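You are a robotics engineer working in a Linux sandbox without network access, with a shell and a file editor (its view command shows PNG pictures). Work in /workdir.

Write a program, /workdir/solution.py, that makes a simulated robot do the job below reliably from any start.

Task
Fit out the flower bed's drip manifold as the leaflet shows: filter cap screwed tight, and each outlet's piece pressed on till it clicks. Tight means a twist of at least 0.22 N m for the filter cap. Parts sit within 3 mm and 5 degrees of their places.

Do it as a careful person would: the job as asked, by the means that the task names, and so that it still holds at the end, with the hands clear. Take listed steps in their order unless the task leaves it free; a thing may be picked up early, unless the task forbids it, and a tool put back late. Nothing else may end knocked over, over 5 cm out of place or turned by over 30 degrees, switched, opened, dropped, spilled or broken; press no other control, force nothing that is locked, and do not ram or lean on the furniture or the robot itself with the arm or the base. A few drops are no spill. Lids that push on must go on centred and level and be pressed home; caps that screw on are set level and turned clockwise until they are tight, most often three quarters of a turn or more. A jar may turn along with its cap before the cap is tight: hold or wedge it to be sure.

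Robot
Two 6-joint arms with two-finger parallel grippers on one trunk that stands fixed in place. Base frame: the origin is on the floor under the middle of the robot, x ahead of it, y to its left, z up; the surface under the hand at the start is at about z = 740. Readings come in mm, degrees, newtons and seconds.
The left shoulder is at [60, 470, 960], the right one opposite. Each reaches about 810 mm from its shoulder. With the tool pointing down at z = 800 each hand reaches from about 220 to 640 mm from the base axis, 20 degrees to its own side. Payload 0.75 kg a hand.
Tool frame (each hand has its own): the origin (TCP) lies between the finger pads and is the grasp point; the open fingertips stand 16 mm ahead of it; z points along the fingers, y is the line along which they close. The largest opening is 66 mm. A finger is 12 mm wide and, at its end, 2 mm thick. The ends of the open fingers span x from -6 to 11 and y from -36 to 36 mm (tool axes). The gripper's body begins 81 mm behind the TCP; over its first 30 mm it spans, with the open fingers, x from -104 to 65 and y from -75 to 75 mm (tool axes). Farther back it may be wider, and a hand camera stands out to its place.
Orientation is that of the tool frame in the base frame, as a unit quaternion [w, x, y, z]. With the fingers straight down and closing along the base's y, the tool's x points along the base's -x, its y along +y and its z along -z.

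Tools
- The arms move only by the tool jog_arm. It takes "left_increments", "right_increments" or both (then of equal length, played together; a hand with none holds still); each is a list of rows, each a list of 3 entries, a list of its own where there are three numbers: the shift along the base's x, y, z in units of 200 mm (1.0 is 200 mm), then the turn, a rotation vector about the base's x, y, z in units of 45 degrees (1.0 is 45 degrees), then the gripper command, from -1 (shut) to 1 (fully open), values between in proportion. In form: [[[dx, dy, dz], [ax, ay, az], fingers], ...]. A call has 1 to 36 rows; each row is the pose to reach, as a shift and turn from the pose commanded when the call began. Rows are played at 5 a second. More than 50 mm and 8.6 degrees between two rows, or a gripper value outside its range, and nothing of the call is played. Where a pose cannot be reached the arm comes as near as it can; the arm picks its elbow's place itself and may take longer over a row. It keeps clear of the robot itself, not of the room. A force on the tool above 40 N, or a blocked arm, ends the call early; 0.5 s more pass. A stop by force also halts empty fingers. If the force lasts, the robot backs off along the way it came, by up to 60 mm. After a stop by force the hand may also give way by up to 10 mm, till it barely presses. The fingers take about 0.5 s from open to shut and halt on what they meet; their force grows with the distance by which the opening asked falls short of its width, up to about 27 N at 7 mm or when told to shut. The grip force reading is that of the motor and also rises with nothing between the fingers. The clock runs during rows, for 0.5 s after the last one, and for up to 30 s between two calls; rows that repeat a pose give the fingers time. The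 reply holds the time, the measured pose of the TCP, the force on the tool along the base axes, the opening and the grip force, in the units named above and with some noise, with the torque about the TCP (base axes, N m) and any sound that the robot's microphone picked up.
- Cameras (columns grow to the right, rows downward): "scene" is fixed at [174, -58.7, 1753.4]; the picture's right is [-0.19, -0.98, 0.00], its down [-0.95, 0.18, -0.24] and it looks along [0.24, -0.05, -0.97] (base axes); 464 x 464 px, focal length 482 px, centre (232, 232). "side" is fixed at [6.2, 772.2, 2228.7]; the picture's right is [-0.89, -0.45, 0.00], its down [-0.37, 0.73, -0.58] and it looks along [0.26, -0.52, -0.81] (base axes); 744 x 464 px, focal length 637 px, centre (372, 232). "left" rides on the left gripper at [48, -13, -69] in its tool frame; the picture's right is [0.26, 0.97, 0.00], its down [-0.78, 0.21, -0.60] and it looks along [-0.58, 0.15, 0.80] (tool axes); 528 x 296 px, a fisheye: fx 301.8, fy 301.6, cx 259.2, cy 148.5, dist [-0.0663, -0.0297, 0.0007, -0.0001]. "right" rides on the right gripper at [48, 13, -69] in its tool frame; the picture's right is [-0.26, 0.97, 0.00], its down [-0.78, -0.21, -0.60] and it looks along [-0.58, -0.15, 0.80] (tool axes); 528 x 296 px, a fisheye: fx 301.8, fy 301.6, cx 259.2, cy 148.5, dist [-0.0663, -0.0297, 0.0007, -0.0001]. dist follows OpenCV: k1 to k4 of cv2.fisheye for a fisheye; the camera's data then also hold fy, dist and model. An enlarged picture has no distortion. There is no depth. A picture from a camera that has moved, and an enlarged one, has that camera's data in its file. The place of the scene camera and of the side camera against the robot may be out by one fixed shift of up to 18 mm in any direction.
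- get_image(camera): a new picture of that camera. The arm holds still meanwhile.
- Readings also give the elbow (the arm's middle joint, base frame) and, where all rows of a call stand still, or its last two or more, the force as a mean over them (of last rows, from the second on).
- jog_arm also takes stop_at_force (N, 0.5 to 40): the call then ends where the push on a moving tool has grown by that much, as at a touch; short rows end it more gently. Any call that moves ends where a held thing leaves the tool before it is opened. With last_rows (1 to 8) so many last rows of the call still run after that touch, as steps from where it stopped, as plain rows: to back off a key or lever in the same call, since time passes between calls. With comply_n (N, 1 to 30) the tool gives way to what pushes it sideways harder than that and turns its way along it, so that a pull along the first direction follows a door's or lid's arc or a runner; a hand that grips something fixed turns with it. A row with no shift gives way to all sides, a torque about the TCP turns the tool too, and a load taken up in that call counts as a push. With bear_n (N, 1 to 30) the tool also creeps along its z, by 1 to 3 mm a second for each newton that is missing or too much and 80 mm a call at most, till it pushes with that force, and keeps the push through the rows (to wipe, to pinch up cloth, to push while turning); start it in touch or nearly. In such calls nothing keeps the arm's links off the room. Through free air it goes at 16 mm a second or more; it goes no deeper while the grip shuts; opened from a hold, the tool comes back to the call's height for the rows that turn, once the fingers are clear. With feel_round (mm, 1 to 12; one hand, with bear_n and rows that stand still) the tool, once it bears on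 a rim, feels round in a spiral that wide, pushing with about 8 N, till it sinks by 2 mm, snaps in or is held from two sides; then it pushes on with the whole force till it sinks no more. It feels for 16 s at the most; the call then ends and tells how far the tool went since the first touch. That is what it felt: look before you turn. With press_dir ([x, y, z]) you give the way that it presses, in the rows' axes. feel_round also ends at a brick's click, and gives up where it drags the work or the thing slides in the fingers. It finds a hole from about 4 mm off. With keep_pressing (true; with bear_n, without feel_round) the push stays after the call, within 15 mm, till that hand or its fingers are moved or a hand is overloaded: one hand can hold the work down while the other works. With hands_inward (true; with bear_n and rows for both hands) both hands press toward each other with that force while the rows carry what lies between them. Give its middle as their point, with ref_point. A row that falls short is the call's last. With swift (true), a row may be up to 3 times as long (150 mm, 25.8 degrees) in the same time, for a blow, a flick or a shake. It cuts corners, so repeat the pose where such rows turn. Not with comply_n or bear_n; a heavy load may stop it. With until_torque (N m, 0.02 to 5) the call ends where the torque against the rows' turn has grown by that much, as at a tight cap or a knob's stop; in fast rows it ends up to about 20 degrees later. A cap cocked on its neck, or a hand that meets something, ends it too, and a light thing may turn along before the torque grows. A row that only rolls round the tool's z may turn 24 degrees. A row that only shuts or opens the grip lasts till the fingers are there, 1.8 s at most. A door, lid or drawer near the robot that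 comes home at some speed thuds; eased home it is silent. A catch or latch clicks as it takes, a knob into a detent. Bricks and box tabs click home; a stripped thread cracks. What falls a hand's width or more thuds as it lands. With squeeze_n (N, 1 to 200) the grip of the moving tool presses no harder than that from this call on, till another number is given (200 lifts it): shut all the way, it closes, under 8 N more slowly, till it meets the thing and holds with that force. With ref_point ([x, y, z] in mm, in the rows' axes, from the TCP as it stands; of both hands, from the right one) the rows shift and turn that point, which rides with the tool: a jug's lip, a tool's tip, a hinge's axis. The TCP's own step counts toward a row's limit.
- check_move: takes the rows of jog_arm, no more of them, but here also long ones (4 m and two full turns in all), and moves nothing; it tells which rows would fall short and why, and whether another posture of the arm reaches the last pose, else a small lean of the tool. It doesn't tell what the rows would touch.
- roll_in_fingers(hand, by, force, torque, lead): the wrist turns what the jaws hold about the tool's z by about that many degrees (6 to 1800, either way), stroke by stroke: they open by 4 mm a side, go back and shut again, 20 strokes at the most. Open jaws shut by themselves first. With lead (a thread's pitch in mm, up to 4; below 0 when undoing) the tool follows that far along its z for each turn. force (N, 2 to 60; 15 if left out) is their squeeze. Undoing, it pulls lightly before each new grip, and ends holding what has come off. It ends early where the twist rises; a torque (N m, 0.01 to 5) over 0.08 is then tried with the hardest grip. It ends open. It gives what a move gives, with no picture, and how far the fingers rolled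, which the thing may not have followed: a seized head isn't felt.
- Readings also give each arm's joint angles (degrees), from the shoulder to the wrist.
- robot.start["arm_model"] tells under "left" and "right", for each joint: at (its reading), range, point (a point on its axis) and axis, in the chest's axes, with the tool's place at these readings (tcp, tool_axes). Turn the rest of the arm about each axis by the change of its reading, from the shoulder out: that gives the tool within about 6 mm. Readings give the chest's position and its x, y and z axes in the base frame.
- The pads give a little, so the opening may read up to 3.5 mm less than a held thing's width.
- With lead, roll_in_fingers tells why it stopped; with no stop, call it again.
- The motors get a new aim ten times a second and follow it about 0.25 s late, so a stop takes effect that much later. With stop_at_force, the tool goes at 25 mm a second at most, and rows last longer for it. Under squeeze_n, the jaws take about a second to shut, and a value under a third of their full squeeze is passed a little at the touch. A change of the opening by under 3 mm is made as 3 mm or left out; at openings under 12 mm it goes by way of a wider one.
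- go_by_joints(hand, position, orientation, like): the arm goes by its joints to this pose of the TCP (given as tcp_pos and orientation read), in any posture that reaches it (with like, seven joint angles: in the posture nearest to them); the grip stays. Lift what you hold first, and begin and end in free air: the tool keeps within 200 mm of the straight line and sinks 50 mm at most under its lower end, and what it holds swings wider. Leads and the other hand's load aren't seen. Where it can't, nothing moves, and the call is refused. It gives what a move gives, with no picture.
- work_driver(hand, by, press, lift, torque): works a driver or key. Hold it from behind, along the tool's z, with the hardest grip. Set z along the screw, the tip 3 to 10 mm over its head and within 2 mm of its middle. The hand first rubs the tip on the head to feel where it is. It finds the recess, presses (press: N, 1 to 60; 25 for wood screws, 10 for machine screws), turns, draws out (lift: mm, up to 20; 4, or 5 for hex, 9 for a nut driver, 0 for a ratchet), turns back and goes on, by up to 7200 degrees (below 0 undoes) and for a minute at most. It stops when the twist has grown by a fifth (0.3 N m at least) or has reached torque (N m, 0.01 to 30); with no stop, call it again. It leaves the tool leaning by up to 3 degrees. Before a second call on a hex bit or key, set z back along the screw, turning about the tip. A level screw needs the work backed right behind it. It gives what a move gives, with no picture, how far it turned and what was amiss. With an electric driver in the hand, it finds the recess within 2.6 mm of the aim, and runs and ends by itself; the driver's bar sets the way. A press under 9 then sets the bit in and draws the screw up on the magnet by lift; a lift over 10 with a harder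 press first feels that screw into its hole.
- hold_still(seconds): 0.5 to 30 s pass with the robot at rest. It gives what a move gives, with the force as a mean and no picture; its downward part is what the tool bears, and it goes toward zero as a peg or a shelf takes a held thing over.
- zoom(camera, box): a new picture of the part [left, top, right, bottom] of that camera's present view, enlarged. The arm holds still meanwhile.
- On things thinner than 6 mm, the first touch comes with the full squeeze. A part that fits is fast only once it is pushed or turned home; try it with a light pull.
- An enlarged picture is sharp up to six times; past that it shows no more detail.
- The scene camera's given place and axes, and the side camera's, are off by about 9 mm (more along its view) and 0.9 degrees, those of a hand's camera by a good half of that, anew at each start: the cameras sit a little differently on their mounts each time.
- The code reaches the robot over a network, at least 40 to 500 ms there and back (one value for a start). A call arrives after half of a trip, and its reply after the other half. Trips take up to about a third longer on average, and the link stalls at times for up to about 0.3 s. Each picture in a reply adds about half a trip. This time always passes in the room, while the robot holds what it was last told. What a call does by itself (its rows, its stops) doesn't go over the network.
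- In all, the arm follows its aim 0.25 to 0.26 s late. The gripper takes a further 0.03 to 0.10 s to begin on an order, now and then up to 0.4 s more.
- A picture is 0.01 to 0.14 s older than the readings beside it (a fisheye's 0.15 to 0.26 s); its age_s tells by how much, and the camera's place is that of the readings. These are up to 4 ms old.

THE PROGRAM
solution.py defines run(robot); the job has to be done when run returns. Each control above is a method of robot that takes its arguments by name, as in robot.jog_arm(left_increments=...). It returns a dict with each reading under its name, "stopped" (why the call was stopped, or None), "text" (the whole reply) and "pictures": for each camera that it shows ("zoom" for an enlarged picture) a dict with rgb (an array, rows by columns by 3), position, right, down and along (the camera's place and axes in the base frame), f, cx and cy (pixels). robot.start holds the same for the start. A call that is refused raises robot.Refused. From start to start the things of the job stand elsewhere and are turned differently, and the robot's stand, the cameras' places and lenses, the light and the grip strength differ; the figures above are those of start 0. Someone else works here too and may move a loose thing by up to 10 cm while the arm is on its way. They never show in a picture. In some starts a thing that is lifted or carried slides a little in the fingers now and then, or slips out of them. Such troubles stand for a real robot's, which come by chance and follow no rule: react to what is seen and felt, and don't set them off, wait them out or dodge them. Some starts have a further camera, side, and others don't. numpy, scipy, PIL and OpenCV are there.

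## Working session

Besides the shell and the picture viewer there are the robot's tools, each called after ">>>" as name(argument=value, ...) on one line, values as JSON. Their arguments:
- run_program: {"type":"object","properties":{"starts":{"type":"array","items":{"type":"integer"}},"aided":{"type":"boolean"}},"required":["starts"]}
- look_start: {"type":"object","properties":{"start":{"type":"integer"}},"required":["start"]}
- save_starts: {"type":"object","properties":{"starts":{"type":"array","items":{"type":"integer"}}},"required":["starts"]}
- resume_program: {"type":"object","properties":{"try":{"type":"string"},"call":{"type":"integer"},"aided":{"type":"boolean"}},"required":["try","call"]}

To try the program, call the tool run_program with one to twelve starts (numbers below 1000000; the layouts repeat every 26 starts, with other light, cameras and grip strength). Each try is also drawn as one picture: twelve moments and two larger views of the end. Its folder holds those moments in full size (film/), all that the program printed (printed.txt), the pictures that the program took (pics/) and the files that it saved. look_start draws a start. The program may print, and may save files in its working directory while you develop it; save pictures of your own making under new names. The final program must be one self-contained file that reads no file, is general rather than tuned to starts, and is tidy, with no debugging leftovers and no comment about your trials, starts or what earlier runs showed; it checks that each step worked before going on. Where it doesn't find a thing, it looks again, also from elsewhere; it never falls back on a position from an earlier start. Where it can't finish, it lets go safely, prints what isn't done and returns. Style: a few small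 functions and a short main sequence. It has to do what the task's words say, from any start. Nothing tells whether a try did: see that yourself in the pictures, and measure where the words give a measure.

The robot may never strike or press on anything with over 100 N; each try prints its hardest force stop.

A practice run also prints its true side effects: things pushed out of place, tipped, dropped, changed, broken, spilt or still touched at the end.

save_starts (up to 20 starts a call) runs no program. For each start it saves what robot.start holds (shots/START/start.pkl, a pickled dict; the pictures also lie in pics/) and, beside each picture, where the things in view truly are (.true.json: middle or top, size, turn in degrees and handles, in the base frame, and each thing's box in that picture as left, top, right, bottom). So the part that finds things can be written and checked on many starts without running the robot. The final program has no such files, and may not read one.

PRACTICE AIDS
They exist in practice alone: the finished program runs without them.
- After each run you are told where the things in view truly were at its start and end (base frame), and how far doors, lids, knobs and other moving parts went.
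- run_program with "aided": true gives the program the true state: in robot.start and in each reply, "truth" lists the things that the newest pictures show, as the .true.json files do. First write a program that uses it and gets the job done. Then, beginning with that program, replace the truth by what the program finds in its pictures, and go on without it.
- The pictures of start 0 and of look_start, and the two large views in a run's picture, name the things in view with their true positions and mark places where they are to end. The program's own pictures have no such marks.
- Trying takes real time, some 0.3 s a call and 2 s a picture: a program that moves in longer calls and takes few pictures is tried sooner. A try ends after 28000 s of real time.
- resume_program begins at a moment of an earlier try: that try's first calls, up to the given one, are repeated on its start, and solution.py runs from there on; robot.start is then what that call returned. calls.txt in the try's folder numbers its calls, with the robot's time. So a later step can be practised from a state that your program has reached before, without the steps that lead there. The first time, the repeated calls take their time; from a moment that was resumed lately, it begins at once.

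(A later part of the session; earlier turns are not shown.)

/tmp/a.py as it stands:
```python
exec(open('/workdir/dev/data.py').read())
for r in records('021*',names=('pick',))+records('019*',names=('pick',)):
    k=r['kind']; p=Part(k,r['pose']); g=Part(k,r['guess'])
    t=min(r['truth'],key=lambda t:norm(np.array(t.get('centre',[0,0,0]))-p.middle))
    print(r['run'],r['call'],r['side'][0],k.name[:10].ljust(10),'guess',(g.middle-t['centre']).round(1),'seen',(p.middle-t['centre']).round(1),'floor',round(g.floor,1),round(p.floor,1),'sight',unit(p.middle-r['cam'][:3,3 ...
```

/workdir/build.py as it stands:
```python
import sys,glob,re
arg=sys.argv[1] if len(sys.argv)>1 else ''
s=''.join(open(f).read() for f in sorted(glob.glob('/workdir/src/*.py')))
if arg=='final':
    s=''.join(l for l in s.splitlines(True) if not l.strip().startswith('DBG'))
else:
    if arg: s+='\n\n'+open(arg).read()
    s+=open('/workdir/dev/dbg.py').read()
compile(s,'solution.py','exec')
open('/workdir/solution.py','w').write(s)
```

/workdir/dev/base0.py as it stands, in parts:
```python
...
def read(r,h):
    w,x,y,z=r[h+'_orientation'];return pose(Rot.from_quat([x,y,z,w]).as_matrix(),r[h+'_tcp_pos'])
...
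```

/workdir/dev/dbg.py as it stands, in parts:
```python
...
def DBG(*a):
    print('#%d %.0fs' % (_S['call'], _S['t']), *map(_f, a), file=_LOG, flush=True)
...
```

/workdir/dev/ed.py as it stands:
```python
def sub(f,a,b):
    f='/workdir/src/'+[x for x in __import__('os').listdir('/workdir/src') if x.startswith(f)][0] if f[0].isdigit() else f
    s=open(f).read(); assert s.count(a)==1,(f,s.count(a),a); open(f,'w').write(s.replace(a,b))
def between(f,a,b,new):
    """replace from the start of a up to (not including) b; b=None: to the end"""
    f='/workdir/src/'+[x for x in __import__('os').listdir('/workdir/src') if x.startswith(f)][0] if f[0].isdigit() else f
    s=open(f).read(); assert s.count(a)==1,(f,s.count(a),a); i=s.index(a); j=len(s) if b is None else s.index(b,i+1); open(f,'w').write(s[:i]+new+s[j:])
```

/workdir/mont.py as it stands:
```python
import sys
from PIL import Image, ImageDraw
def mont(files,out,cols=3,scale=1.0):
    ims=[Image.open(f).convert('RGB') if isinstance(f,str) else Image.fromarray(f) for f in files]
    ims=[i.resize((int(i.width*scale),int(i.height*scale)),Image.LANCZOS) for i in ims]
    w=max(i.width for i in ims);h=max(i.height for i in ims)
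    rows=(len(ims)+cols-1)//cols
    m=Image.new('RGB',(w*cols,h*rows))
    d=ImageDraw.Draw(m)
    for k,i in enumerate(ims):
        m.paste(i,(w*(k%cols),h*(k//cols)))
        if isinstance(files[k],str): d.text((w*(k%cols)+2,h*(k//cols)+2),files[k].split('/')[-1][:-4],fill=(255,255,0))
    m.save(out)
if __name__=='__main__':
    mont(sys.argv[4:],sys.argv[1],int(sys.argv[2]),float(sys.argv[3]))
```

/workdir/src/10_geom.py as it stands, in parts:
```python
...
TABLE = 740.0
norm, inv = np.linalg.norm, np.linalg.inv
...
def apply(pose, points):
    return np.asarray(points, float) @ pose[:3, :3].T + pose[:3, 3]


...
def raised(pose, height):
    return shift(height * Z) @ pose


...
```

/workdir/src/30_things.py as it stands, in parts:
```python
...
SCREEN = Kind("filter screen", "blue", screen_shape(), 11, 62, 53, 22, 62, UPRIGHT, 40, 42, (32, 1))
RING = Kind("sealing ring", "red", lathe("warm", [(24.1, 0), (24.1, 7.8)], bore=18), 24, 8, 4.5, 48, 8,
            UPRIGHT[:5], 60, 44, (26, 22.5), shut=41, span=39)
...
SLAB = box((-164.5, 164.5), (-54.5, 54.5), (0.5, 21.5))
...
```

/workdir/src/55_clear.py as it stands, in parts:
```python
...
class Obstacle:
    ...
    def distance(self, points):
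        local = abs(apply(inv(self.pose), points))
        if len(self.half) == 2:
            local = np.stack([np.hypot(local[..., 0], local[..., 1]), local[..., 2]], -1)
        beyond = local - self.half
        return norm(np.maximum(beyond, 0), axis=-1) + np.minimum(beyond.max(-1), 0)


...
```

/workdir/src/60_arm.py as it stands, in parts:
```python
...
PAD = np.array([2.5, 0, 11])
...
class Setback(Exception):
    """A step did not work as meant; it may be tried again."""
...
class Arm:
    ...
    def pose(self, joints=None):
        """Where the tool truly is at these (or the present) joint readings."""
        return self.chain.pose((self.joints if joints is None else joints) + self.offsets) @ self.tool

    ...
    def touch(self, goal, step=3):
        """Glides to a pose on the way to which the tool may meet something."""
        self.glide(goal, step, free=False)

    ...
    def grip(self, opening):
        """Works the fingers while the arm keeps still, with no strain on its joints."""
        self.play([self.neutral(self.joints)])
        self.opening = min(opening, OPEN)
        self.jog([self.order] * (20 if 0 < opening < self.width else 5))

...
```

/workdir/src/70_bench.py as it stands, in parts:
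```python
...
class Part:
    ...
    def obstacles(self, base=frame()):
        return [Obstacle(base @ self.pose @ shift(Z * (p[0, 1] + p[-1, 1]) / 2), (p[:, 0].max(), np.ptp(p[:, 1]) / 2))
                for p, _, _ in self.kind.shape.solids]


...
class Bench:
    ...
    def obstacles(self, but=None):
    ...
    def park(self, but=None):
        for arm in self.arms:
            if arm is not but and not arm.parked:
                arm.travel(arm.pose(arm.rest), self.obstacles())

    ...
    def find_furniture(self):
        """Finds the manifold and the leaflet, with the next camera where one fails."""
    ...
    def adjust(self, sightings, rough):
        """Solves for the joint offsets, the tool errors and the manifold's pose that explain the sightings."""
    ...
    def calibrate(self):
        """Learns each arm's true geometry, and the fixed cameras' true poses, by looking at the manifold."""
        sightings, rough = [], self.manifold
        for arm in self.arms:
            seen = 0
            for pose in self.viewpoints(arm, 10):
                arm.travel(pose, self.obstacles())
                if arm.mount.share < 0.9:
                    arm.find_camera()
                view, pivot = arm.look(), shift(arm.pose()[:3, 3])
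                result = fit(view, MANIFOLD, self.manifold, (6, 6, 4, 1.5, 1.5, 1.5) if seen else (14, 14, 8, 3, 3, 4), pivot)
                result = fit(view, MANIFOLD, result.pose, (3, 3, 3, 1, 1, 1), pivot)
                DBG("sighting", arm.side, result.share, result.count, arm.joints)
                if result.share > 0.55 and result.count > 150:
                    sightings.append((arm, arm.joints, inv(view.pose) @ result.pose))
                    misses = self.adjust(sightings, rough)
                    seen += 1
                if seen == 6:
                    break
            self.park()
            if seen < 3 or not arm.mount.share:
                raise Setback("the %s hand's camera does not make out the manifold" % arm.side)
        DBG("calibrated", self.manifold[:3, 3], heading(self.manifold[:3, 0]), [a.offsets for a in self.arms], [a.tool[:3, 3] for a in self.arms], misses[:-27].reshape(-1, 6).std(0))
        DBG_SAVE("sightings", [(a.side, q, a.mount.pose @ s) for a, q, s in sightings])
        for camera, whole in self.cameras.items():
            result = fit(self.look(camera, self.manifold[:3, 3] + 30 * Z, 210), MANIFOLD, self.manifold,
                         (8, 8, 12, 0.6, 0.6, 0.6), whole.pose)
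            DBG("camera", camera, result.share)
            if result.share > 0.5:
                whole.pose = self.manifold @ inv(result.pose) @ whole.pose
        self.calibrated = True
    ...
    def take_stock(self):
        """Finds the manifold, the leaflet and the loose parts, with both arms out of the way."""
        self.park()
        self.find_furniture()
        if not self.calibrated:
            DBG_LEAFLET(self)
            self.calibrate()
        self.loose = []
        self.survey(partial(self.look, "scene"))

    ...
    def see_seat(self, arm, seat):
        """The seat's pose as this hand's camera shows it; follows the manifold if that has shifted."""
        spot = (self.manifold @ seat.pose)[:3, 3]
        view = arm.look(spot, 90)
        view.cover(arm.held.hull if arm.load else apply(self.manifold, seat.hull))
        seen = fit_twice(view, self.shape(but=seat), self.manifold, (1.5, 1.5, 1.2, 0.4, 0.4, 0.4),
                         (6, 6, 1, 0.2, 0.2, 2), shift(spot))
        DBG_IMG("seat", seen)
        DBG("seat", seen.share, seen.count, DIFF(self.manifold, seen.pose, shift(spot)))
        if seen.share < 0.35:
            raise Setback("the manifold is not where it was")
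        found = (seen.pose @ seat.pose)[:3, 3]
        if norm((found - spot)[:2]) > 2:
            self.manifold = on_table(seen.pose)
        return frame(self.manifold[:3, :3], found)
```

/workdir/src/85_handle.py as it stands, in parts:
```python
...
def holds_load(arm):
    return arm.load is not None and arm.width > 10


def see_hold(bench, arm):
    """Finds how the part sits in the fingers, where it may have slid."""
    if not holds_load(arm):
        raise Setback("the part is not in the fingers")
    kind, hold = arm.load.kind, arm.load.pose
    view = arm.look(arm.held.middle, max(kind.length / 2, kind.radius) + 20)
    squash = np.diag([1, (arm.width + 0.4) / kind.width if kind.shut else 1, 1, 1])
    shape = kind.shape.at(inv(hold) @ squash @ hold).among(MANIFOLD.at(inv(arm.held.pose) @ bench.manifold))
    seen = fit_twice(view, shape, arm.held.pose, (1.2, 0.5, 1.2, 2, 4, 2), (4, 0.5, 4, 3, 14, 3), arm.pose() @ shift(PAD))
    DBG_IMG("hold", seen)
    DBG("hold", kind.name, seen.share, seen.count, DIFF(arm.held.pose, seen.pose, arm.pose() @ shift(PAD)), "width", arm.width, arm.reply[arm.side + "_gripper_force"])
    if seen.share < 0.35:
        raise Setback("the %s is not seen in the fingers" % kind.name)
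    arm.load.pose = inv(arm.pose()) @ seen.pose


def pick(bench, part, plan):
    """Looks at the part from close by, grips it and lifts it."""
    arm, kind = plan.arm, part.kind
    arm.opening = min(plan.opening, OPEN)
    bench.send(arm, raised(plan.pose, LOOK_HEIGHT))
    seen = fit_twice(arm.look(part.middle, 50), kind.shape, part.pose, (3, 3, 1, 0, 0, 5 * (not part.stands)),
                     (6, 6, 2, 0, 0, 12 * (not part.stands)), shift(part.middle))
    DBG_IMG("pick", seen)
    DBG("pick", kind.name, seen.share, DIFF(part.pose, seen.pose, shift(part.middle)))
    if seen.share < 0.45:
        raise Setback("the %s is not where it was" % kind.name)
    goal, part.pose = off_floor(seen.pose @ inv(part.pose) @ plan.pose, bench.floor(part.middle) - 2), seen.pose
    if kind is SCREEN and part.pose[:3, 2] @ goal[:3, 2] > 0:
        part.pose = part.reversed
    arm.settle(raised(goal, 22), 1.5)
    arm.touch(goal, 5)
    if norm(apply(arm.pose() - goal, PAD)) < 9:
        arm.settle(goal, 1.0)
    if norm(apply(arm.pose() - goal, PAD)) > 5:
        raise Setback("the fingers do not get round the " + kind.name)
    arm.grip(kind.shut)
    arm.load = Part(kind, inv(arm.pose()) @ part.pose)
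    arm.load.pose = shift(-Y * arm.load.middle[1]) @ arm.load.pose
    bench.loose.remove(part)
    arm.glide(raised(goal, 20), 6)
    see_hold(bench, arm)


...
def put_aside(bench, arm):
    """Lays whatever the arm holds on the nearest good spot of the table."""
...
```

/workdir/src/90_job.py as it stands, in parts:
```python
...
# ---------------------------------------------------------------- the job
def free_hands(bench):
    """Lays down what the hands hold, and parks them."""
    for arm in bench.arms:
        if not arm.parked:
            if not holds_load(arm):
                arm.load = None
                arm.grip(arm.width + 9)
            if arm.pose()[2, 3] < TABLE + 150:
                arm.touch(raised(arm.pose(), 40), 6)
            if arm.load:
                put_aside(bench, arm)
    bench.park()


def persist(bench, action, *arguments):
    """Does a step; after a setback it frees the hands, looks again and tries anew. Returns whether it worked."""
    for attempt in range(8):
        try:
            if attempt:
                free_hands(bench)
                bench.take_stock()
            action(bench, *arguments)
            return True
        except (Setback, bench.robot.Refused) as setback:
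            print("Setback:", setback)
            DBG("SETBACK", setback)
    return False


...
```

```bash
cd /workdir && sed -i "s/'02\[01\]\*'/'021*'/" /tmp/a.py && python3 /tmp/a.py
```

```text
021_start15 63 l filter scr guess [-2.7 -4.1 -0.3] seen [-2.3 -3.7 -1.1] floor 739.7 738.9 sight [ 0.41 -0.4  -0.82]
021_start15 93 l sealing ri guess [-0.9 -4.7 -0.6] seen [-0.7 -3.7 -1.2] floor 739.4 738.8 sight [ 0.35 -0.4  -0.85]
021_start15 120 l filter cap guess [-4.  -3.9 -0.2] seen [-4.1 -3.6  1.6] floor 739.3 741.1 sight [ 0.4  -0.49 -0.78]
021_start15 274 r red drippe guess [-6.3 -2.7 -0.1] seen [-5.2 -1.8 -0.5] floor 739.9 739.5 sight [-0.08  0.02 -1.  ]
021_start15 303 r sprayer    guess [-6.  -4.  -0.3] seen [-5.9 -1.8 -0.6] floor 740.7 740.4 sight [ 0.45  0.14 -0.88]
021_start15 317 r sprayer    guess [-4.6 -1.2  1. ] seen [-4.2 -1.4  0.3] floor 742.0 741.3 sight [ 0.08 -0.1  -0.99]
021_start15 351 r green drip guess [-7.7 -2.2 -0.2] seen [-4.9 -0.6 -0.3] floor 739.8 739.7 sight [-0.04  0.08 -1.  ]
021_start15 387 r bubbler    guess [-5.9 -3.8  0.2] seen [-4.9 -1.2  0.7] floor 740.0 740.5 sight [ 0.1   0.07 -0.99]
021_start15 421 r red drippe guess [-7.2 -3.5 -0.1] seen [-6.1 -1.  -0.8] floor 739.9 739.2 sight [-0.    0.13 -0.99]
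021_start15 449 r stopper    guess [-7.2 -2.5  0.1] seen [-5.1 -0.5  0.3] floor 740.1 740.3 sight [ 0.22 -0.25 -0.94]
021_start15 465 l stopper    guess [-5.1 -0.2  0.4] seen [-6.9 -0.7 -0.2] floor 740.4 739.8 sight [ 0.72 -0.33 -0.61]
021_start19 56 l filter scr guess [ 1.8  0.3 -0.2] seen [ 1.  -0.3 -1. ] floor 739.8 739.0 sight [ 0.17  0.42 -0.89]
021_start19 86 l sealing ri guess [ 4.7 -2.4 -0.9] seen [ 4.9 -2.2 -0.5] floor 739.1 739.5 sight [ 0.39 -0.31 -0.87]
021_start19 112 l filter cap guess [ 2.2 -2.7  0.4] seen [ 1.5 -2.6 -0.1] floor 739.9 739.4 sight [ 0.38  0.26 -0.89]
021_start19 280 r red drippe guess [ 0.3 -1.  -0.5] seen [ 0.9 -0.6  2.1] floor 739.5 742.1 sight [ 0.11  0.1  -0.99]
021_start19 309 r sprayer    guess [-0.3 -0.2 -1.2] seen [0.3 0.2 1.7] floor 739.8 742.7 sight [ 0.12  0.05 -0.99]
021_start19 342 r green drip guess [-0.1 -0.5 -0.7] seen [ 0.5 -0.2  1.4] floor 739.3 741.4 sight [ 0.11 -0.04 -0.99]
021_start19 372 r bubbler    guess [ 0.5 -0.8  0. ] seen [0.9 0.9 1.9] floor 739.8 741.6 sight [-0.11 -0.03 -0.99]
021_start19 407 r red drippe guess [ 1.  -1.7 -0.2] seen [ 0.6 -1.5  1.2] floor 739.8 741.2 sight [ 0.49  0.16 -0.86]
021_start19 423 r red drippe guess [-2.   0.5  1.4] seen [ 0.2 -0.1  2. ] floor 741.4 742.0 sight [-0.09 -0.01 -1.  ]
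021_start19 460 r stopper    guess [ 1.3 -1.9 -0.2] seen [ 1.3 -1.9  1.3] floor 739.8 741.3 sight [ 0.45  0.75 -0.49]
021_start25 57 l filter scr guess [ 4.2 -1.1 -0.2] seen [ 5.9 -1.5  0.7] floor 739.8 740.7 sight [-0.05 -0.54 -0.84]
021_start25 84 l sealing ri guess [ 6.6 -1.6 -1. ] seen [ 7.4 -2.4  0.8] floor 739.0 740.8 sight [-0.05 -0.64 -0.77]
021_start25 117 l sealing ri guess [ 5.9 -1.8 -1.1] seen [ 6.4 -2.6  1.2] floor 738.9 741.2 sight [-0.06 -0.64 -0.76]
021_start25 148 l sealing ri guess [ 6.5 -1.6 -1.1] seen [ 7.5 -2.3  0.7] floor 738.9 740.7 sight [-0.05 -0.64 -0.77]
021_start25 181 l sealing ri guess [ 6.1 -2.  -1.1] seen [ 7.  -2.7  0.9] floor 738.9 740.9 sight [-0.05 -0.64 -0.76]
021_start25 213 l sealing ri guess [ 6.3 -1.9 -1. ] seen [ 7.  -2.5  0.6] floor 739.0 740.6 sight [-0.05 -0.64 -0.77]
021_start25 246 l sealing ri guess [ 6.3 -1.6 -1.1] seen [ 7.  -2.4  0.7] floor 738.9 740.7 sight [-0.06 -0.64 -0.77]
021_start25 278 l sealing ri guess [ 6.8 -2.1 -1.1] seen [ 7.7 -2.9  1.1] floor 738.9 741.1 sight [-0.06 -0.64 -0.77]
021_start25 304 r filter cap guess [ 3.6 -3.2 -0.2] seen [ 4.3 -3.5  0.6] floor 739.3 740.1 sight [ 0.51  0.59 -0.62]
021_start25 518 r red drippe guess [ 2.7 -3.9 -0.2] seen [ 2.4 -3.3  0.6] floor 739.8 740.6 sight [-0.05  0.13 -0.99]
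021_start25 532 r red drippe guess [ 1.2 -5.   1.6] seen [ 1.5 -1.5  0.6] floor 741.6 740.6 sight [ 0.05 -0.07 -1.  ]
021_start25 562 r sprayer    guess [ 1.3 -2.3 -0.1] seen [ 2.3 -1.3  0.5] floor 740.9 741.5 sight [ 0.15  0.19 -0.97]
021_start25 593 r green drip guess [ 3.2 -1.  -0.5] seen [ 3.  -0.2 -0.5] floor 739.5 739.5 sight [-0.13 -0.08 -0.99]
021_start25 632 r bubbler    guess [ 0.1 -1.6  0.2] seen [ 0.6 -1.4  1.1] floor 740.0 740.9 sight [-0.11 -0.01 -0.99]
021_start25 662 r red drippe guess [ 1.5 -1.6 -0.2] seen [ 2.6 -1.1  0.4] floor 739.8 740.4 sight [ 0.27 -0.02 -0.96]
021_start25 677 r red drippe guess [1.4 0.  0.6] seen [ 1.3 -1.8  0.5] floor 740.6 740.5 sight [-0.11 -0.07 -0.99]
021_start25 704 r stopper    guess [ 1.9 -2.8 -0.3] seen [ 1.8 -2.3  0.9] floor 739.7 740.9 sight [-0.11 -0.35 -0.93]
021_start4 54 r stopper    guess [ 1.3  5.3 -0.3] seen [1.  3.3 0.8] floor 739.7 740.8 sight [ 0.7   0.39 -0.6 ]
021_start4 76 l filter scr guess [ 0.2  4.6 -0.2] seen [1.4 4.3 1. ] floor 739.8 741.0 sight [-0.31 -0.13 -0.94]
021_start4 111 l sealing ri guess [-1.8  4.9 -0.4] seen [-1.2  4.1 -0. ] floor 739.6 740.0 sight [-0.28 -0.49 -0.83]
021_start4 137 l filter cap guess [-1.1  5.5  0.4] seen [-1.5  6.2  0.2] floor 739.9 739.7 sight [ 0.21 -0.47 -0.86]
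021_start4 289 r red drippe guess [1.4 5.8 0. ] seen [0.5 3.5 0.7] floor 740.0 740.7 sight [ 0.78 -0.21 -0.59]
021_start4 304 r red drippe guess [3.2 6.1 0.1] seen [3.  3.7 0.4] floor 740.1 740.4 sight [-0.08 -0.06 -1.  ]
021_start4 337 r sprayer    guess [ 1.5  4.3 -0.1] seen [2.5 5.3 0.6] floor 740.9 741.6 sight [ 0.02 -0.14 -0.99]
021_start4 374 r green drip guess [ 1.1  4.4 -0.3] seen [ 0.8  5.5 -0.7] floor 739.7 739.3 sight [ 0.01  0.12 -0.99]
021_start4 406 r bubbler    guess [ 1.8  4.9 -0.1] seen [1.5 3.9 1.6] floor 739.6 741.4 sight [ 0.38 -0.04 -0.92]
021_start4 421 r bubbler    guess [-0.8  3.8  1.5] seen [0.8 5.8 0.9] floor 741.3 740.6 sight [ 0.12  0.05 -0.99]
021_start4 448 r red drippe guess [ 1.4  4.7 -0. ] seen [2.2 3.9 0.6] floor 740.0 740.6 sight [-0.08 -0.07 -0.99]
021_start4 478 r stopper    guess [3.1 4.  1.1] seen [1.6 4.8 1.8] floor 741.1 741.8 sight [ 0.05  0.54 -0.84]
019_start16 58 l stopper    guess [-2.8 -3.3 -0.2] seen [-1.9 -3.4  1. ] floor 739.8 741.0 sight [-0.05 -0.1  -0.99]
019_start16 80 l stopper    guess [-2.8 -3.3 -0.2] seen [-2.5 -3.2  1.1] floor 739.8 741.1 sight [-0.04 -0.1  -0.99]
019_start16 98 l filter scr guess [-2.3 -3.8 -0.4] seen [-3.2 -3.7 -0.4] floor 739.6 739.6 sight [ 0.42 -0.19 -0.89]
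019_start16 124 l sealing ri guess [-0.8 -3.4 -0.3] seen [ 1.8 -3.1  1. ] floor 739.7 741.0 sight [-0.21 -0.31 -0.93]
019_start16 152 l filter cap guess [-2.5 -3.6  0.2] seen [ 0.4 -3.1  1.1] floor 739.7 740.6 sight [-0.24 -0.23 -0.94]
019_start16 283 r red drippe guess [-3.3 -3.5  0. ] seen [-2.8 -3.6 -1.2] floor 740.0 738.8 sight [ 0.5  -0.04 -0.87]
019_start16 301 r red drippe guess [-4.7 -2.9 -1.1] seen [-3.3 -3.3 -1.6] floor 738.9 738.4 sight [-0.07  0.   -1.  ]
019_start16 337 r sprayer    guess [-3.5 -3.4 -0.3] seen [-3.7 -2.5 -0.6] floor 740.7 740.4 sight [ 0.02 -0.11 -0.99]
019_start16 377 l green drip guess [-2.6 -3.1 -0.2] seen [-1.  -4.1  0.4] floor 739.8 740.4 sight [-0.38  0.02 -0.93]
019_start16 395 r green drip guess [-1.5 -1.7  0.4] seen [-4.1 -2.2  0.9] floor 740.4 740.9 sight [-0.1  -0.01 -0.99]
019_start16 445 r bubbler    guess [-2.9 -3.7  0.1] seen [-3.2 -3.1 -0.8] floor 739.9 739.0 sight [ 0.39  0.01 -0.92]
019_start16 461 r bubbler    guess [-6.  -3.6 -1.7] seen [-3.5 -2.3 -1.4] floor 739.1 739.4 sight [-0.06 -0.01 -1.  ]
019_start16 499 r red drippe guess [-3.5 -3.5 -0.3] seen [-3.  -2.5 -0.9] floor 739.7 739.1 sight [ 0.07  0.04 -1.  ]
019_start16 542 r stopper    guess [-1.8 -4.6  1. ] seen [-3.3 -2.1  0.7] floor 741.0 740.7 sight [ 0.36 -0.11 -0.93]
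019_start6 53 l filter scr guess [-3.6 -1.9  0.1] seen [-5.  -3.7  0. ] floor 740.1 740.0 sight [ 0.43  0.61 -0.67]
019_start6 82 l sealing ri guess [-3.5 -1.4 -0.6] seen [-4.5 -1.1  0.5] floor 739.4 740.5 sight [ 0.46 -0.09 -0.88]
019_start6 100 r sealing ri guess [-1.9 -3.3  1.2] seen [-2.5 -2.3 -0. ] floor 741.2 740.0 sight [ 0.62 -0.25 -0.75]
019_start6 135 l filter cap guess [-3.5 -1.7  0.2] seen [-4.  -1.8 -0. ] floor 739.7 739.5 sight [-0.13 -0.8  -0.58]
019_start6 290 r red drippe guess [-2.1 -2.  -0.1] seen [-1.7 -2.4 -0.4] floor 739.9 739.6 sight [-0.19  0.15 -0.97]
019_start6 307 r red drippe guess [-0.3 -1.5 -0.3] seen [-1.8 -2.4 -0.5] floor 739.7 739.5 sight [ 0.06  0.03 -1.  ]
019_start6 336 r sprayer    guess [-2.4 -1.9 -0.3] seen [-1.9 -2.6 -0.7] floor 740.7 740.3 sight [ 0.03  0.12 -0.99]
019_start6 370 r green drip guess [-2.1 -2.4 -0.4] seen [-2.2 -2.9 -1.2] floor 739.6 738.8 sight [ 0.1  -0.1  -0.99]
019_start6 452 r green drip guess [-2.6 -3.4 -0.3] seen [-2.7 -3.1 -1. ] floor 739.7 739.0 sight [-0.05 -0.06 -1.  ]
019_start6 492 r bubbler    guess [-2.1 -3.3  0.3] seen [-1.8 -3.6 -0.1] floor 740.1 739.7 sight [-0.35  0.38 -0.85]
019_start6 508 r bubbler    guess [ 0.7 -1.1  1.1] seen [-2.2 -2.1  0.1] floor 740.9 739.9 sight [ 0.07  0.02 -1.  ]
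019_start6 535 r red drippe guess [-2.3 -2.3 -0.2] seen [-2.4 -2.8 -0.8] floor 739.8 739.2 sight [ 0.38  0.01 -0.92]
019_start6 550 r red drippe guess [-1.1 -3.3 -0.4] seen [-2.3 -2.7 -0.4] floor 739.6 739.6 sight [ 0.07  0.04 -1.  ]
019_start6 579 r stopper    guess [-2.9 -2.1 -0. ] seen [-3.5 -3.7  0.1] floor 740.0 740.1 sight [ 0.46  0.47 -0.75]
```

```bash
cd /workdir && cp solution.py /tmp/solution_keep.py && cat > solution.py <<'E'
import numpy as np
def run(robot):
    def g(o): return 2*o/66-1
    def jog(rows, tag=''):
        r=robot.jog_arm(left_increments=[[[0,0,dz/200],[0,0,0],g(o)] for dz,o in rows])
        t=[(np.round(t['centre'],1).tolist(),t['tilt'],t['yaw']) for t in r.get('truth',[]) if 'ring' in t['name']]
        print(tag,r['left_tcp_pos'],r['left_width'],r['left_gripper_force'],r['stopped'],t)
    def pic(): robot.zoom(camera='left',box=[130,20,400,290])
    pic()
    for i in range(4):
        jog([(0,41)]*2,'grip'); pic()
    jog([(5,41),(10,41),(10,41)],'up'); pic()
    jog([(5,41),(10,41),(10,41)],'up'); pic()
    jog([(5,41),(10,41),(10,41)],'up'); pic()
E
```

```text
(no output)
```

>>> resume_program(try="021_start25", call=89, aided=true)

```text
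start 25: the program ran to its end; ended at 231 s after 15 calls; force stops 0; side effects: none; picture: runs/022_start25/film.png
truly, at the start (base frame, mm): drip manifold middle [542.0, -54.0, 781.0], turned -89.0 degrees; filter screen middle [423.0, 38.0, 771.0], turned 73.0 degrees; sealing ring middle [494.0, 190.0, 744.0], turned 67.0 degrees; filter cap middle [641.0, -37.0, 762.0], turned -87.0 degrees; dripper middle [672.0, -233.0, 751.0], turned 144.0 degrees; sprayer middle [499.0, -323.0, 750.0], turned -173.0 degrees; dripper middle [408.0, -68.0, 751.0], turned 81.0 degrees; bubbler middle [342.0, -460.0, 752.0], turned 118.0 degrees; dripper middle [379.0, -346.0, 751.0], turned 23.0 degrees; stopper middle [559.0, -266.0, 749.0], turned -144.0 degrees
truly, at the end (base frame, mm): drip manifold middle [542.0, -54.0, 781.0], turned -89.0 degrees; filter screen middle [540.0, 54.0, 811.0], turned 146.0 degrees; sealing ring middle [490.0, 184.0, 744.0], turned 58.0 degrees; filter cap middle [641.0, -37.0, 762.0], turned -87.0 degrees; dripper middle [672.0, -233.0, 751.0], turned 144.0 degrees; sprayer middle [499.0, -323.0, 750.0], turned -173.0 degrees; dripper middle [408.0, -68.0, 751.0], turned 81.0 degrees; bubbler middle [342.0, -460.0, 752.0], turned 118.0 degrees; dripper middle [379.0, -346.0, 751.0], turned 23.0 degrees; stopper middle [559.0, -266.0, 749.0], turned -144.0 degrees; manifold leaflet middle [813.0, -3.0, 873.0], turned -93.0 degrees
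grip [495.9, 195.2, 759.1] 41.0 1.6 None [([494.0, 183.0, 744.0], 0, 57.0)]
grip [496.1, 195.2, 759.6] 40.9 1.0 None [([494.0, 183.0, 744.0], 0, 57.0)]
grip [496.3, 195.1, 759.8] 40.9 0.7 None [([494.0, 183.0, 744.0], 0, 57.0)]
grip [496.4, 195.1, 760.0] 41.0 1.4 None [([494.0, 183.0, 744.0], 0, 57.0)]
up [493.8, 195.9, 760.1] 40.9 1.1 None [([491.0, 184.0, 744.0], 0, 58.0)]
up [492.9, 196.2, 767.0] 40.7 0.0 None [([490.0, 184.0, 744.0], 0, 58.0)]
up [493.1, 195.9, 777.4] 40.7 0.0 None [([490.0, 184.0, 744.0], 0, 58.0)]
```

```bash
cd /workdir && cp /tmp/solution_keep.py solution.py; ls runs/022_start25/pics | grep png | tr '\n' ' '; python3 mont.py v/a.png 3 0.7 $(ls runs/022_start25/pics/*zoom*.png | sed -n '1p;2p;5p;6p;7p;8p')
```

```text
114_zoom.png 117_zoom.png 119_zoom.png 121_zoom.png 123_zoom.png 125_zoom.png 127_zoom.png 129_zoom.png 
```

View /workdir/v/a.png

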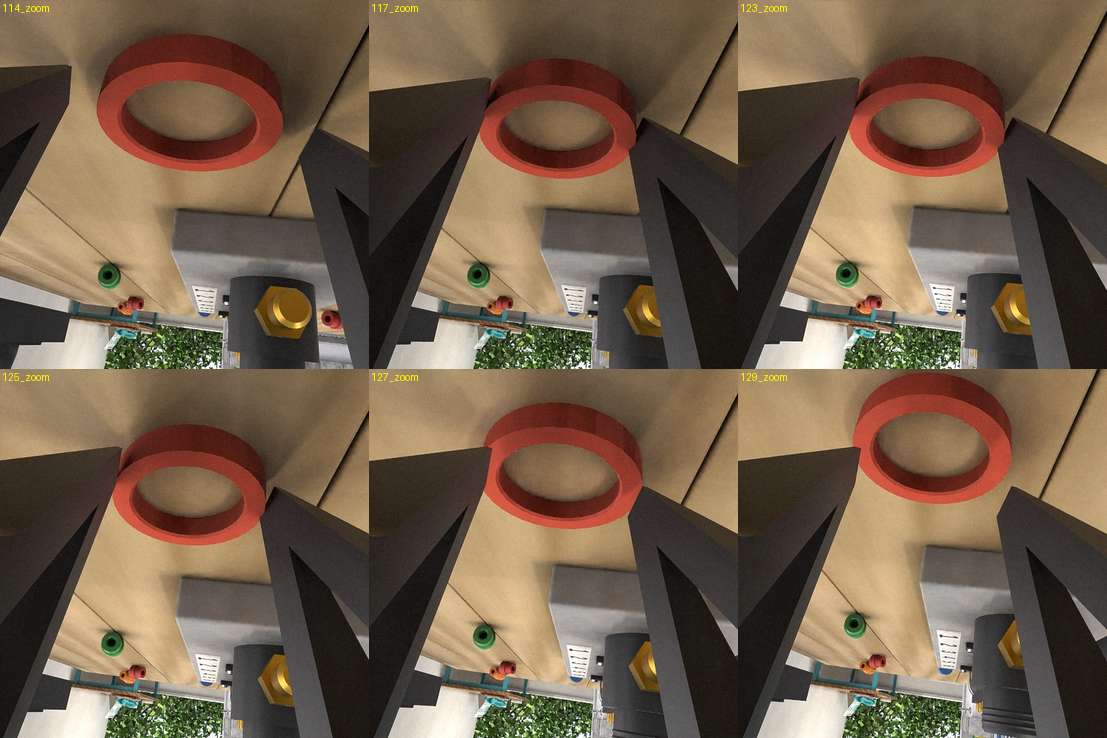

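```bash
cd /workdir && cat > /tmp/e.py <<'E'
exec(open('/workdir/dev/ed.py').read())
sub('30','24, 8, 4.5, 48, 8,','24, 8, 3, 48, 8,')
sub('85','''    if seen.share < 0.35:
        raise Setback("the %s is not seen in the fingers" % kind.name)
''','''    gap = min(solid.distance(apply(arm.pose(), PAD + 3 * Z)) for solid in Part(kind, seen.pose).obstacles())
    DBG("gap", gap)
    if seen.share < 0.35 or gap > 3:
        raise Setback("the %s is not seen in the fingers" % kind.name)
''')
sub('85','''    arm.grip(kind.shut)
''','''    if kind is RING:    # it is so flat that the fingertips have to rest on the table
        arm.touch(raised(goal, -3.5), 2)
    arm.grip(kind.shut)
''')
sub('70','''        sightings, rough = [], self.manifold
        for arm in self.arms:
''','''        sightings, rough = [], self.manifold
        self.adjust(sightings, rough)
        for arm in self.arms:
''')
sub('70','''        DBG("calibrated"''','''        self.find_furniture()
        DBG("moved meanwhile", norm(apply(self.manifold - rough, SLAB), axis=1).max())
        if norm(apply(self.manifold - rough, SLAB), axis=1).max() > 6:
            raise Setback("the manifold has been moved")
        self.adjust(sightings, rough)
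        DBG("calibrated"''')
sub('70','''        if seen.share < 0.35:
            raise Setback("the manifold is not where it was")
        found = (seen.pose @ seat.pose)[:3, 3]
''','''        found = (seen.pose @ seat.pose)[:3, 3]
        if seen.share < 0.35 or norm(found - spot) > 9:
            raise Setback("the manifold is not where it was")
''')
between('90','def free_hands','def persist','''def free_hands(bench):
    """Backs the hands off, lays down what they hold where a fresh look shows room, and parks them."""
    for arm in bench.arms:
        if not arm.parked and not holds_load(arm):
            arm.load = None
            arm.grip(arm.width + 9)
        with suppress(Setback):
            if arm.pose()[2, 3] < TABLE + 150:
                arm.touch(raised(arm.pose(), 40), 6)
        with suppress(Setback):
            if arm.load:
                bench.take_stock()
        if arm.load:
            put_aside(bench, arm)
    bench.park()


''')
E
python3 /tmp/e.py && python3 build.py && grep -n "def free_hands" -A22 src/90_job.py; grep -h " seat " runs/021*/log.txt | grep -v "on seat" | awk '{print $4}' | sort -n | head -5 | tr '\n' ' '
```

```text
141:def free_hands(bench):
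142-    """Backs the hands off, lays down what they hold where a fresh look shows room, and parks them."""
143-    for arm in bench.arms:
144-        if not arm.parked and not holds_load(arm):
145-            arm.load = None
146-            arm.grip(arm.width + 9)
147-        with suppress(Setback):
148-            if arm.pose()[2, 3] < TABLE + 150:
149-                arm.touch(raised(arm.pose(), 40), 6)
150-        with suppress(Setback):
151-            if arm.load:
152-                bench.take_stock()
153-        if arm.load:
154-            put_aside(bench, arm)
155-    bench.park()
156-
157-
158-def persist(bench, action, *arguments):
159-    """Does a step; after a setback it frees the hands, looks again and tries anew. Returns whether it worked."""
160-    for attempt in range(8):
161-        try:
162-            if attempt:
163-                free_hands(bench)
0.53 0.54 0.56 0.56 0.58 
```

>>> run_program(starts=[25,0,1,3,5,7,8,9], aided=true)

```text
start 25: the program ran to its end; ended at 1188 s after 502 calls; force stops 0; side effects: none; picture: runs/023_start25/film.png
truly, at the start (base frame, mm): drip manifold middle [542.0, -54.0, 781.0], turned -89.0 degrees; filter screen middle [423.0, 38.0, 771.0], turned 73.0 degrees; sealing ring middle [494.0, 190.0, 744.0], turned 67.0 degrees; filter cap middle [641.0, -37.0, 762.0], turned -87.0 degrees; dripper middle [672.0, -233.0, 751.0], turned 144.0 degrees; sprayer middle [499.0, -323.0, 750.0], turned -173.0 degrees; dripper middle [408.0, -68.0, 751.0], turned 81.0 degrees; bubbler middle [342.0, -460.0, 752.0], turned 118.0 degrees; dripper middle [379.0, -346.0, 751.0], turned 23.0 degrees; stopper middle [559.0, -266.0, 749.0], turned -144.0 degrees
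truly, at the end (base frame, mm): drip manifold middle [542.0, -55.0, 781.0], turned -89.0 degrees; filter screen middle [540.0, 54.0, 811.0], turned 127.0 degrees; sealing ring middle [539.0, 52.0, 804.0], turned 122.0 degrees; filter cap middle [540.0, 53.0, 830.0], turned -93.0 degrees; dripper middle [541.0, -5.0, 815.0], turned -152.0 degrees; sprayer middle [542.0, -41.0, 824.0], turned 177.0 degrees; dripper middle [542.0, -77.0, 815.0], turned 176.0 degrees; bubbler middle [543.0, -113.0, 817.0], turned -91.0 degrees; dripper middle [544.0, -149.0, 815.0], turned -103.0 degrees; stopper middle [544.0, -185.0, 809.0], turned -164.0 degrees
The filter cap stopped at a twist of 0.78 N m.
Done: the filter cap is tight and all six pieces have clicked home.

start 0: the program ran to its end; ended at 1115 s after 505 calls; force stops 0; side effects: none; picture: runs/023_start0/film.png
truly, at the start (base frame, mm): drip manifold middle [477.0, -85.0, 781.0], turned -91.0 degrees; filter screen middle [520.0, 199.0, 771.0], turned -153.0 degrees; sealing ring middle [356.0, 95.0, 744.0], turned -132.0 degrees; filter cap middle [634.0, 241.0, 762.0], turned 153.0 degrees; dripper middle [590.0, -142.0, 751.0], turned -32.0 degrees; sprayer middle [629.0, -363.0, 750.0], turned 129.0 degrees; dripper middle [432.0, -330.0, 751.0], turned -115.0 degrees; bubbler middle [414.0, -424.0, 752.0], turned 164.0 degrees; dripper middle [544.0, -320.0, 751.0], turned -118.0 degrees; stopper middle [584.0, -429.0, 749.0], turned -140.0 degrees
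truly, at the end (base frame, mm): drip manifold middle [477.0, -85.0, 781.0], turned -91.0 degrees; filter screen middle [479.0, 22.0, 811.0], turned -101.0 degrees; sealing ring middle [480.0, 23.0, 804.0], turned 129.0 degrees; filter cap middle [479.0, 23.0, 830.0], turned 120.0 degrees; dripper middle [478.0, -35.0, 815.0], turned -173.0 degrees; sprayer middle [477.0, -71.0, 824.0], turned 170.0 degrees; dripper middle [476.0, -107.0, 815.0], turned -165.0 degrees; bubbler middle [475.0, -143.0, 817.0], turned -73.0 degrees; dripper middle [474.0, -179.0, 815.0], turned -84.0 degrees; stopper middle [474.0, -215.0, 809.0], turned -112.0 degrees
The filter cap stopped at a twist of 0.91 N m.
solution.py:1409: RuntimeWarning: invalid value encountered in arccos
  DBG("poise", plan.arm.side, plan.merit, np.degrees(np.arccos(-plan.pose[2, 2])))
Done: the filter cap is tight and all six pieces have clicked home.

start 1: the program ran to its end; ended at 1112 s after 490 calls; force stops 0; side effects: none; picture: runs/023_start1/film.png
truly, at the start (base frame, mm): drip manifold middle [519.0, 42.0, 781.0], turned -62.0 degrees; filter screen middle [560.0, 257.0, 771.0], turned -57.0 degrees; sealing ring middle [464.0, 260.0, 744.0], turned -85.0 degrees; filter cap middle [464.0, 350.0, 762.0], turned 119.0 degrees; dripper middle [449.0, -383.0, 751.0], turned 114.0 degrees; sprayer middle [344.0, -264.0, 750.0], turned 168.0 degrees; dripper middle [490.0, -233.0, 751.0], turned 79.0 degrees; bubbler middle [334.0, -13.0, 752.0], turned -22.0 degrees; dripper middle [403.0, -241.0, 751.0], turned -20.0 degrees; stopper middle [625.0, -211.0, 749.0], turned 79.0 degrees
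truly, at the end (base frame, mm): drip manifold middle [519.0, 42.0, 781.0], turned -62.0 degrees; filter screen middle [470.0, 138.0, 811.0], turned 147.0 degrees; sealing ring middle [469.0, 137.0, 815.0], turned -104.0 degrees; filter cap middle [464.0, 350.0, 762.0], turned 119.0 degrees; dripper middle [449.0, -383.0, 751.0], turned 114.0 degrees; sprayer middle [344.0, -264.0, 750.0], turned 168.0 degrees; dripper middle [490.0, -233.0, 751.0], turned 79.0 degrees; bubbler middle [334.0, -13.0, 752.0], turned -22.0 degrees; dripper middle [403.0, -241.0, 751.0], turned -20.0 degrees; stopper middle [625.0, -211.0, 749.0], turned 79.0 degrees
Setback: the sealing ring is not seen in the fingers
Setback: the sealing ring does not go down
Setback: the sealing ring does not go down
Setback: the sealing ring does not go down
Setback: the sealing ring does not go down
Setback: the sealing ring does not go down
Setback: the sealing ring does not go down
Setback: the sealing ring does not go down
Not done: sealing ring, filter cap, red dripper, sprayer, green dripper, bubbler, red dripper, stopper

start 3: the program ran to its end; ended at 1064 s after 506 calls; force stops 0; side effects: none; picture: runs/023_start3/film.png
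truly, at the start (base frame, mm): drip manifold middle [382.0, 46.0, 781.0], turned -128.0 degrees; filter screen middle [464.0, 285.0, 771.0], turned 110.0 degrees; sealing ring middle [410.0, 368.0, 744.0], turned 158.0 degrees; filter cap middle [591.0, 197.0, 762.0], turned 8.0 degrees; dripper middle [526.0, -383.0, 751.0], turned 29.0 degrees; sprayer middle [561.0, -180.0, 750.0], turned 9.0 degrees; dripper middle [550.0, -243.0, 751.0], turned -177.0 degrees; bubbler middle [660.0, 101.0, 752.0], turned -40.0 degrees; dripper middle [422.0, -209.0, 751.0], turned 119.0 degrees; stopper middle [504.0, -206.0, 749.0], turned 39.0 degrees
truly, at the end (base frame, mm): drip manifold middle [384.0, 45.0, 781.0], turned -128.0 degrees; filter screen middle [451.0, 130.0, 811.0], turned -141.0 degrees; sealing ring middle [450.0, 130.0, 804.0], turned 111.0 degrees; filter cap middle [450.0, 130.0, 830.0], turned -102.0 degrees; dripper middle [415.0, 84.0, 815.0], turned -152.0 degrees; sprayer middle [392.0, 56.0, 824.0], turned 178.0 degrees; dripper middle [370.0, 28.0, 815.0], turned -59.0 degrees; bubbler middle [348.0, -1.0, 817.0], turned -172.0 degrees; dripper middle [326.0, -29.0, 815.0], turned -58.0 degrees; stopper middle [304.0, -57.0, 809.0], turned -24.0 degrees
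The filter cap stopped at a twist of 0.58 N m.
Done: the filter cap is tight and all six pieces have clicked home.

start 5: the program ran to its end; ended at 2042 s after 799 calls; force stops 1, the hardest at 40 N; side effects: none; picture: runs/023_start5/film.png
truly, at the start (base frame, mm): drip manifold middle [491.0, 93.0, 781.0], turned -90.0 degrees; filter screen middle [576.0, 389.0, 771.0], turned 135.0 degrees; sealing ring middle [375.0, 295.0, 744.0], turned 129.0 degrees; filter cap middle [510.0, 419.0, 762.0], turned -100.0 degrees; dripper middle [581.0, 131.0, 751.0], turned 134.0 degrees; sprayer middle [622.0, -64.0, 750.0], turned 39.0 degrees; dripper middle [476.0, -216.0, 751.0], turned -104.0 degrees; bubbler middle [392.0, -118.0, 752.0], turned -8.0 degrees; dripper middle [401.0, 56.0, 751.0], turned 18.0 degrees; stopper middle [545.0, -119.0, 749.0], turned 128.0 degrees
truly, at the end (base frame, mm): drip manifold middle [497.0, 166.0, 781.0], turned -91.0 degrees; filter screen middle [499.0, 274.0, 811.0], turned -124.0 degrees; sealing ring middle [498.0, 273.0, 804.0], turned -130.0 degrees; filter cap middle [498.0, 274.0, 830.0], turned 51.0 degrees; dripper middle [498.0, 216.0, 815.0], turned -118.0 degrees; sprayer middle [497.0, 180.0, 824.0], turned -145.0 degrees; dripper middle [497.0, 144.0, 815.0], turned -158.0 degrees; bubbler middle [497.0, 108.0, 817.0], turned -104.0 degrees; dripper middle [496.0, 72.0, 815.0], turned -162.0 degrees; stopper middle [496.0, 36.0, 809.0], turned -170.0 degrees
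Setback: the right hand's camera does not make out the manifold
solution.py:1409: RuntimeWarning: invalid value encountered in arccos
  DBG("poise", plan.arm.side, plan.merit, np.degrees(np.arccos(-plan.pose[2, 2])))
Setback: the sealing ring does not go down
Setback: the sealing ring does not go down
Setback: the sealing ring does not go down
The filter cap stopped at a twist of 0.78 N m.
Setback: the red dripper has not clicked
Done: the filter cap is tight and all six pieces have clicked home.

start 7: the program ran to its end; ended at 1374 s after 628 calls; force stops 0; side effects: none; picture: runs/023_start7/film.png
truly, at the start (base frame, mm): drip manifold middle [415.0, -125.0, 781.0], turned 101.0 degrees; filter screen middle [393.0, 80.0, 771.0], turned -120.0 degrees; sealing ring middle [622.0, 244.0, 744.0], turned 81.0 degrees; filter cap middle [453.0, 121.0, 762.0], turned 90.0 degrees; dripper middle [244.0, -253.0, 751.0], turned -138.0 degrees; sprayer middle [355.0, -356.0, 750.0], turned -83.0 degrees; dripper middle [648.0, -158.0, 751.0], turned 44.0 degrees; bubbler middle [555.0, -366.0, 752.0], turned 69.0 degrees; dripper middle [608.0, -368.0, 751.0], turned -105.0 degrees; stopper middle [557.0, -87.0, 749.0], turned -111.0 degrees
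truly, at the end (base frame, mm): drip manifold middle [415.0, -125.0, 781.0], turned 101.0 degrees; filter screen middle [435.0, -231.0, 811.0], turned 113.0 degrees; sealing ring middle [436.0, -232.0, 804.0], turned 44.0 degrees; filter cap middle [435.0, -231.0, 830.0], turned 173.0 degrees; dripper middle [398.0, -33.0, 815.0], turned 168.0 degrees; sprayer middle [418.0, -139.0, 824.0], turned 140.0 degrees; dripper middle [411.0, -104.0, 815.0], turned 158.0 degrees; bubbler middle [404.0, -68.0, 817.0], turned 165.0 degrees; dripper middle [424.0, -174.0, 815.0], turned 140.0 degrees; stopper middle [391.0, 3.0, 809.0], turned -72.0 degrees
Setback: the sealing ring is not seen in the fingers
Setback: the right arm stopped in row 5 (right hand): the held thing left the tool; the commanded pose is now the measured one
The filter cap stopped at a twist of 0.51 N m.
Done: the filter cap is tight and all six pieces have clicked home.

start 8: the program ran to its end; ended at 925 s after 492 calls; force stops 0; side effects: none; picture: runs/023_start8/film.png
truly, at the start (base frame, mm): drip manifold middle [363.0, -140.0, 781.0], turned 137.0 degrees; filter screen middle [506.0, 97.0, 771.0], turned -24.0 degrees; sealing ring middle [420.0, 206.0, 744.0], turned 173.0 degrees; filter cap middle [637.0, 233.0, 762.0], turned 167.0 degrees; dripper middle [625.0, -356.0, 751.0], turned 116.0 degrees; sprayer middle [575.0, -99.0, 750.0], turned 100.0 degrees; dripper middle [552.0, -494.0, 751.0], turned 64.0 degrees; bubbler middle [381.0, -423.0, 752.0], turned 173.0 degrees; dripper middle [623.0, -274.0, 751.0], turned -35.0 degrees; stopper middle [630.0, -127.0, 749.0], turned 127.0 degrees
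truly, at the end (base frame, mm): drip manifold middle [375.0, -218.0, 781.0], turned 137.0 degrees; filter screen middle [454.0, -292.0, 811.0], turned 37.0 degrees; sealing ring middle [455.0, -292.0, 817.0], turned -54.0 degrees; filter cap middle [637.0, 233.0, 762.0], turned 167.0 degrees; dripper middle [625.0, -356.0, 751.0], turned 116.0 degrees; sprayer middle [575.0, -99.0, 750.0], turned 100.0 degrees; dripper middle [552.0, -494.0, 751.0], turned 64.0 degrees; bubbler middle [381.0, -423.0, 752.0], turned 173.0 degrees; dripper middle [623.0, -274.0, 751.0], turned -35.0 degrees; stopper middle [630.0, -127.0, 749.0], turned 127.0 degrees
Setback: the left hand's camera does not make out the manifold
solution.py:1409: RuntimeWarning: invalid value encountered in arccos
  DBG("poise", plan.arm.side, plan.merit, np.degrees(np.arccos(-plan.pose[2, 2])))
Setback: the right arm stopped in row 4 (right hand): the held thing left the tool; the commanded pose is now the measured one
Setback: the sealing ring is not seen on its seat
Setback: the sealing ring is not seen on its seat
Setback: no sealing ring is to be seen
Setback: no sealing ring is to be seen
Setback: no sealing ring is to be seen
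Setback: no sealing ring is to be seen
Setback: no sealing ring is to be seen
Not done: sealing ring, filter cap, red dripper, sprayer, green dripper, bubbler, red dripper, stopper

start 9: the program ran to its end; ended at 435 s after 209 calls; force stops 0; side effects: none; picture: runs/023_start9/film.png
truly, at the start (base frame, mm): drip manifold middle [501.0, -17.0, 781.0], turned -88.0 degrees; filter screen middle [368.0, 120.0, 771.0], turned 25.0 degrees; sealing ring middle [362.0, 66.0, 744.0], turned -1.0 degrees; filter cap middle [426.0, 266.0, 762.0], turned -166.0 degrees; dripper middle [329.0, -41.0, 751.0], turned 89.0 degrees; sprayer middle [509.0, -407.0, 750.0], turned -33.0 degrees; dripper middle [525.0, -244.0, 751.0], turned 157.0 degrees; bubbler middle [334.0, -97.0, 752.0], turned -86.0 degrees; dripper middle [411.0, -218.0, 751.0], turned 42.0 degrees; stopper middle [381.0, -377.0, 749.0], turned -129.0 degrees
truly, at the end (base frame, mm): drip manifold middle [501.0, -17.0, 781.0], turned -88.0 degrees; filter screen middle [368.0, 120.0, 771.0], turned 25.0 degrees; sealing ring middle [362.0, 66.0, 744.0], turned -1.0 degrees; filter cap middle [426.0, 266.0, 762.0], turned -166.0 degrees; dripper middle [329.0, -41.0, 751.0], turned 89.0 degrees; sprayer middle [509.0, -407.0, 750.0], turned -33.0 degrees; dripper middle [525.0, -244.0, 751.0], turned 157.0 degrees; bubbler middle [334.0, -97.0, 752.0], turned -86.0 degrees; dripper middle [411.0, -218.0, 751.0], turned 42.0 degrees; stopper middle [381.0, -377.0, 749.0], turned -129.0 degrees
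Setback: the filter screen is not where it was
Setback: the filter screen is not where it was
Setback: the filter screen is not where it was
Setback: the filter screen is not where it was
Setback: the filter screen is not where it was
Setback: the filter screen is not where it was
Setback: the filter screen is not where it was
Setback: the filter screen is not where it was
Not done: filter screen, sealing ring, filter cap, red dripper, sprayer, green dripper, bubbler, red dripper, stopper
```

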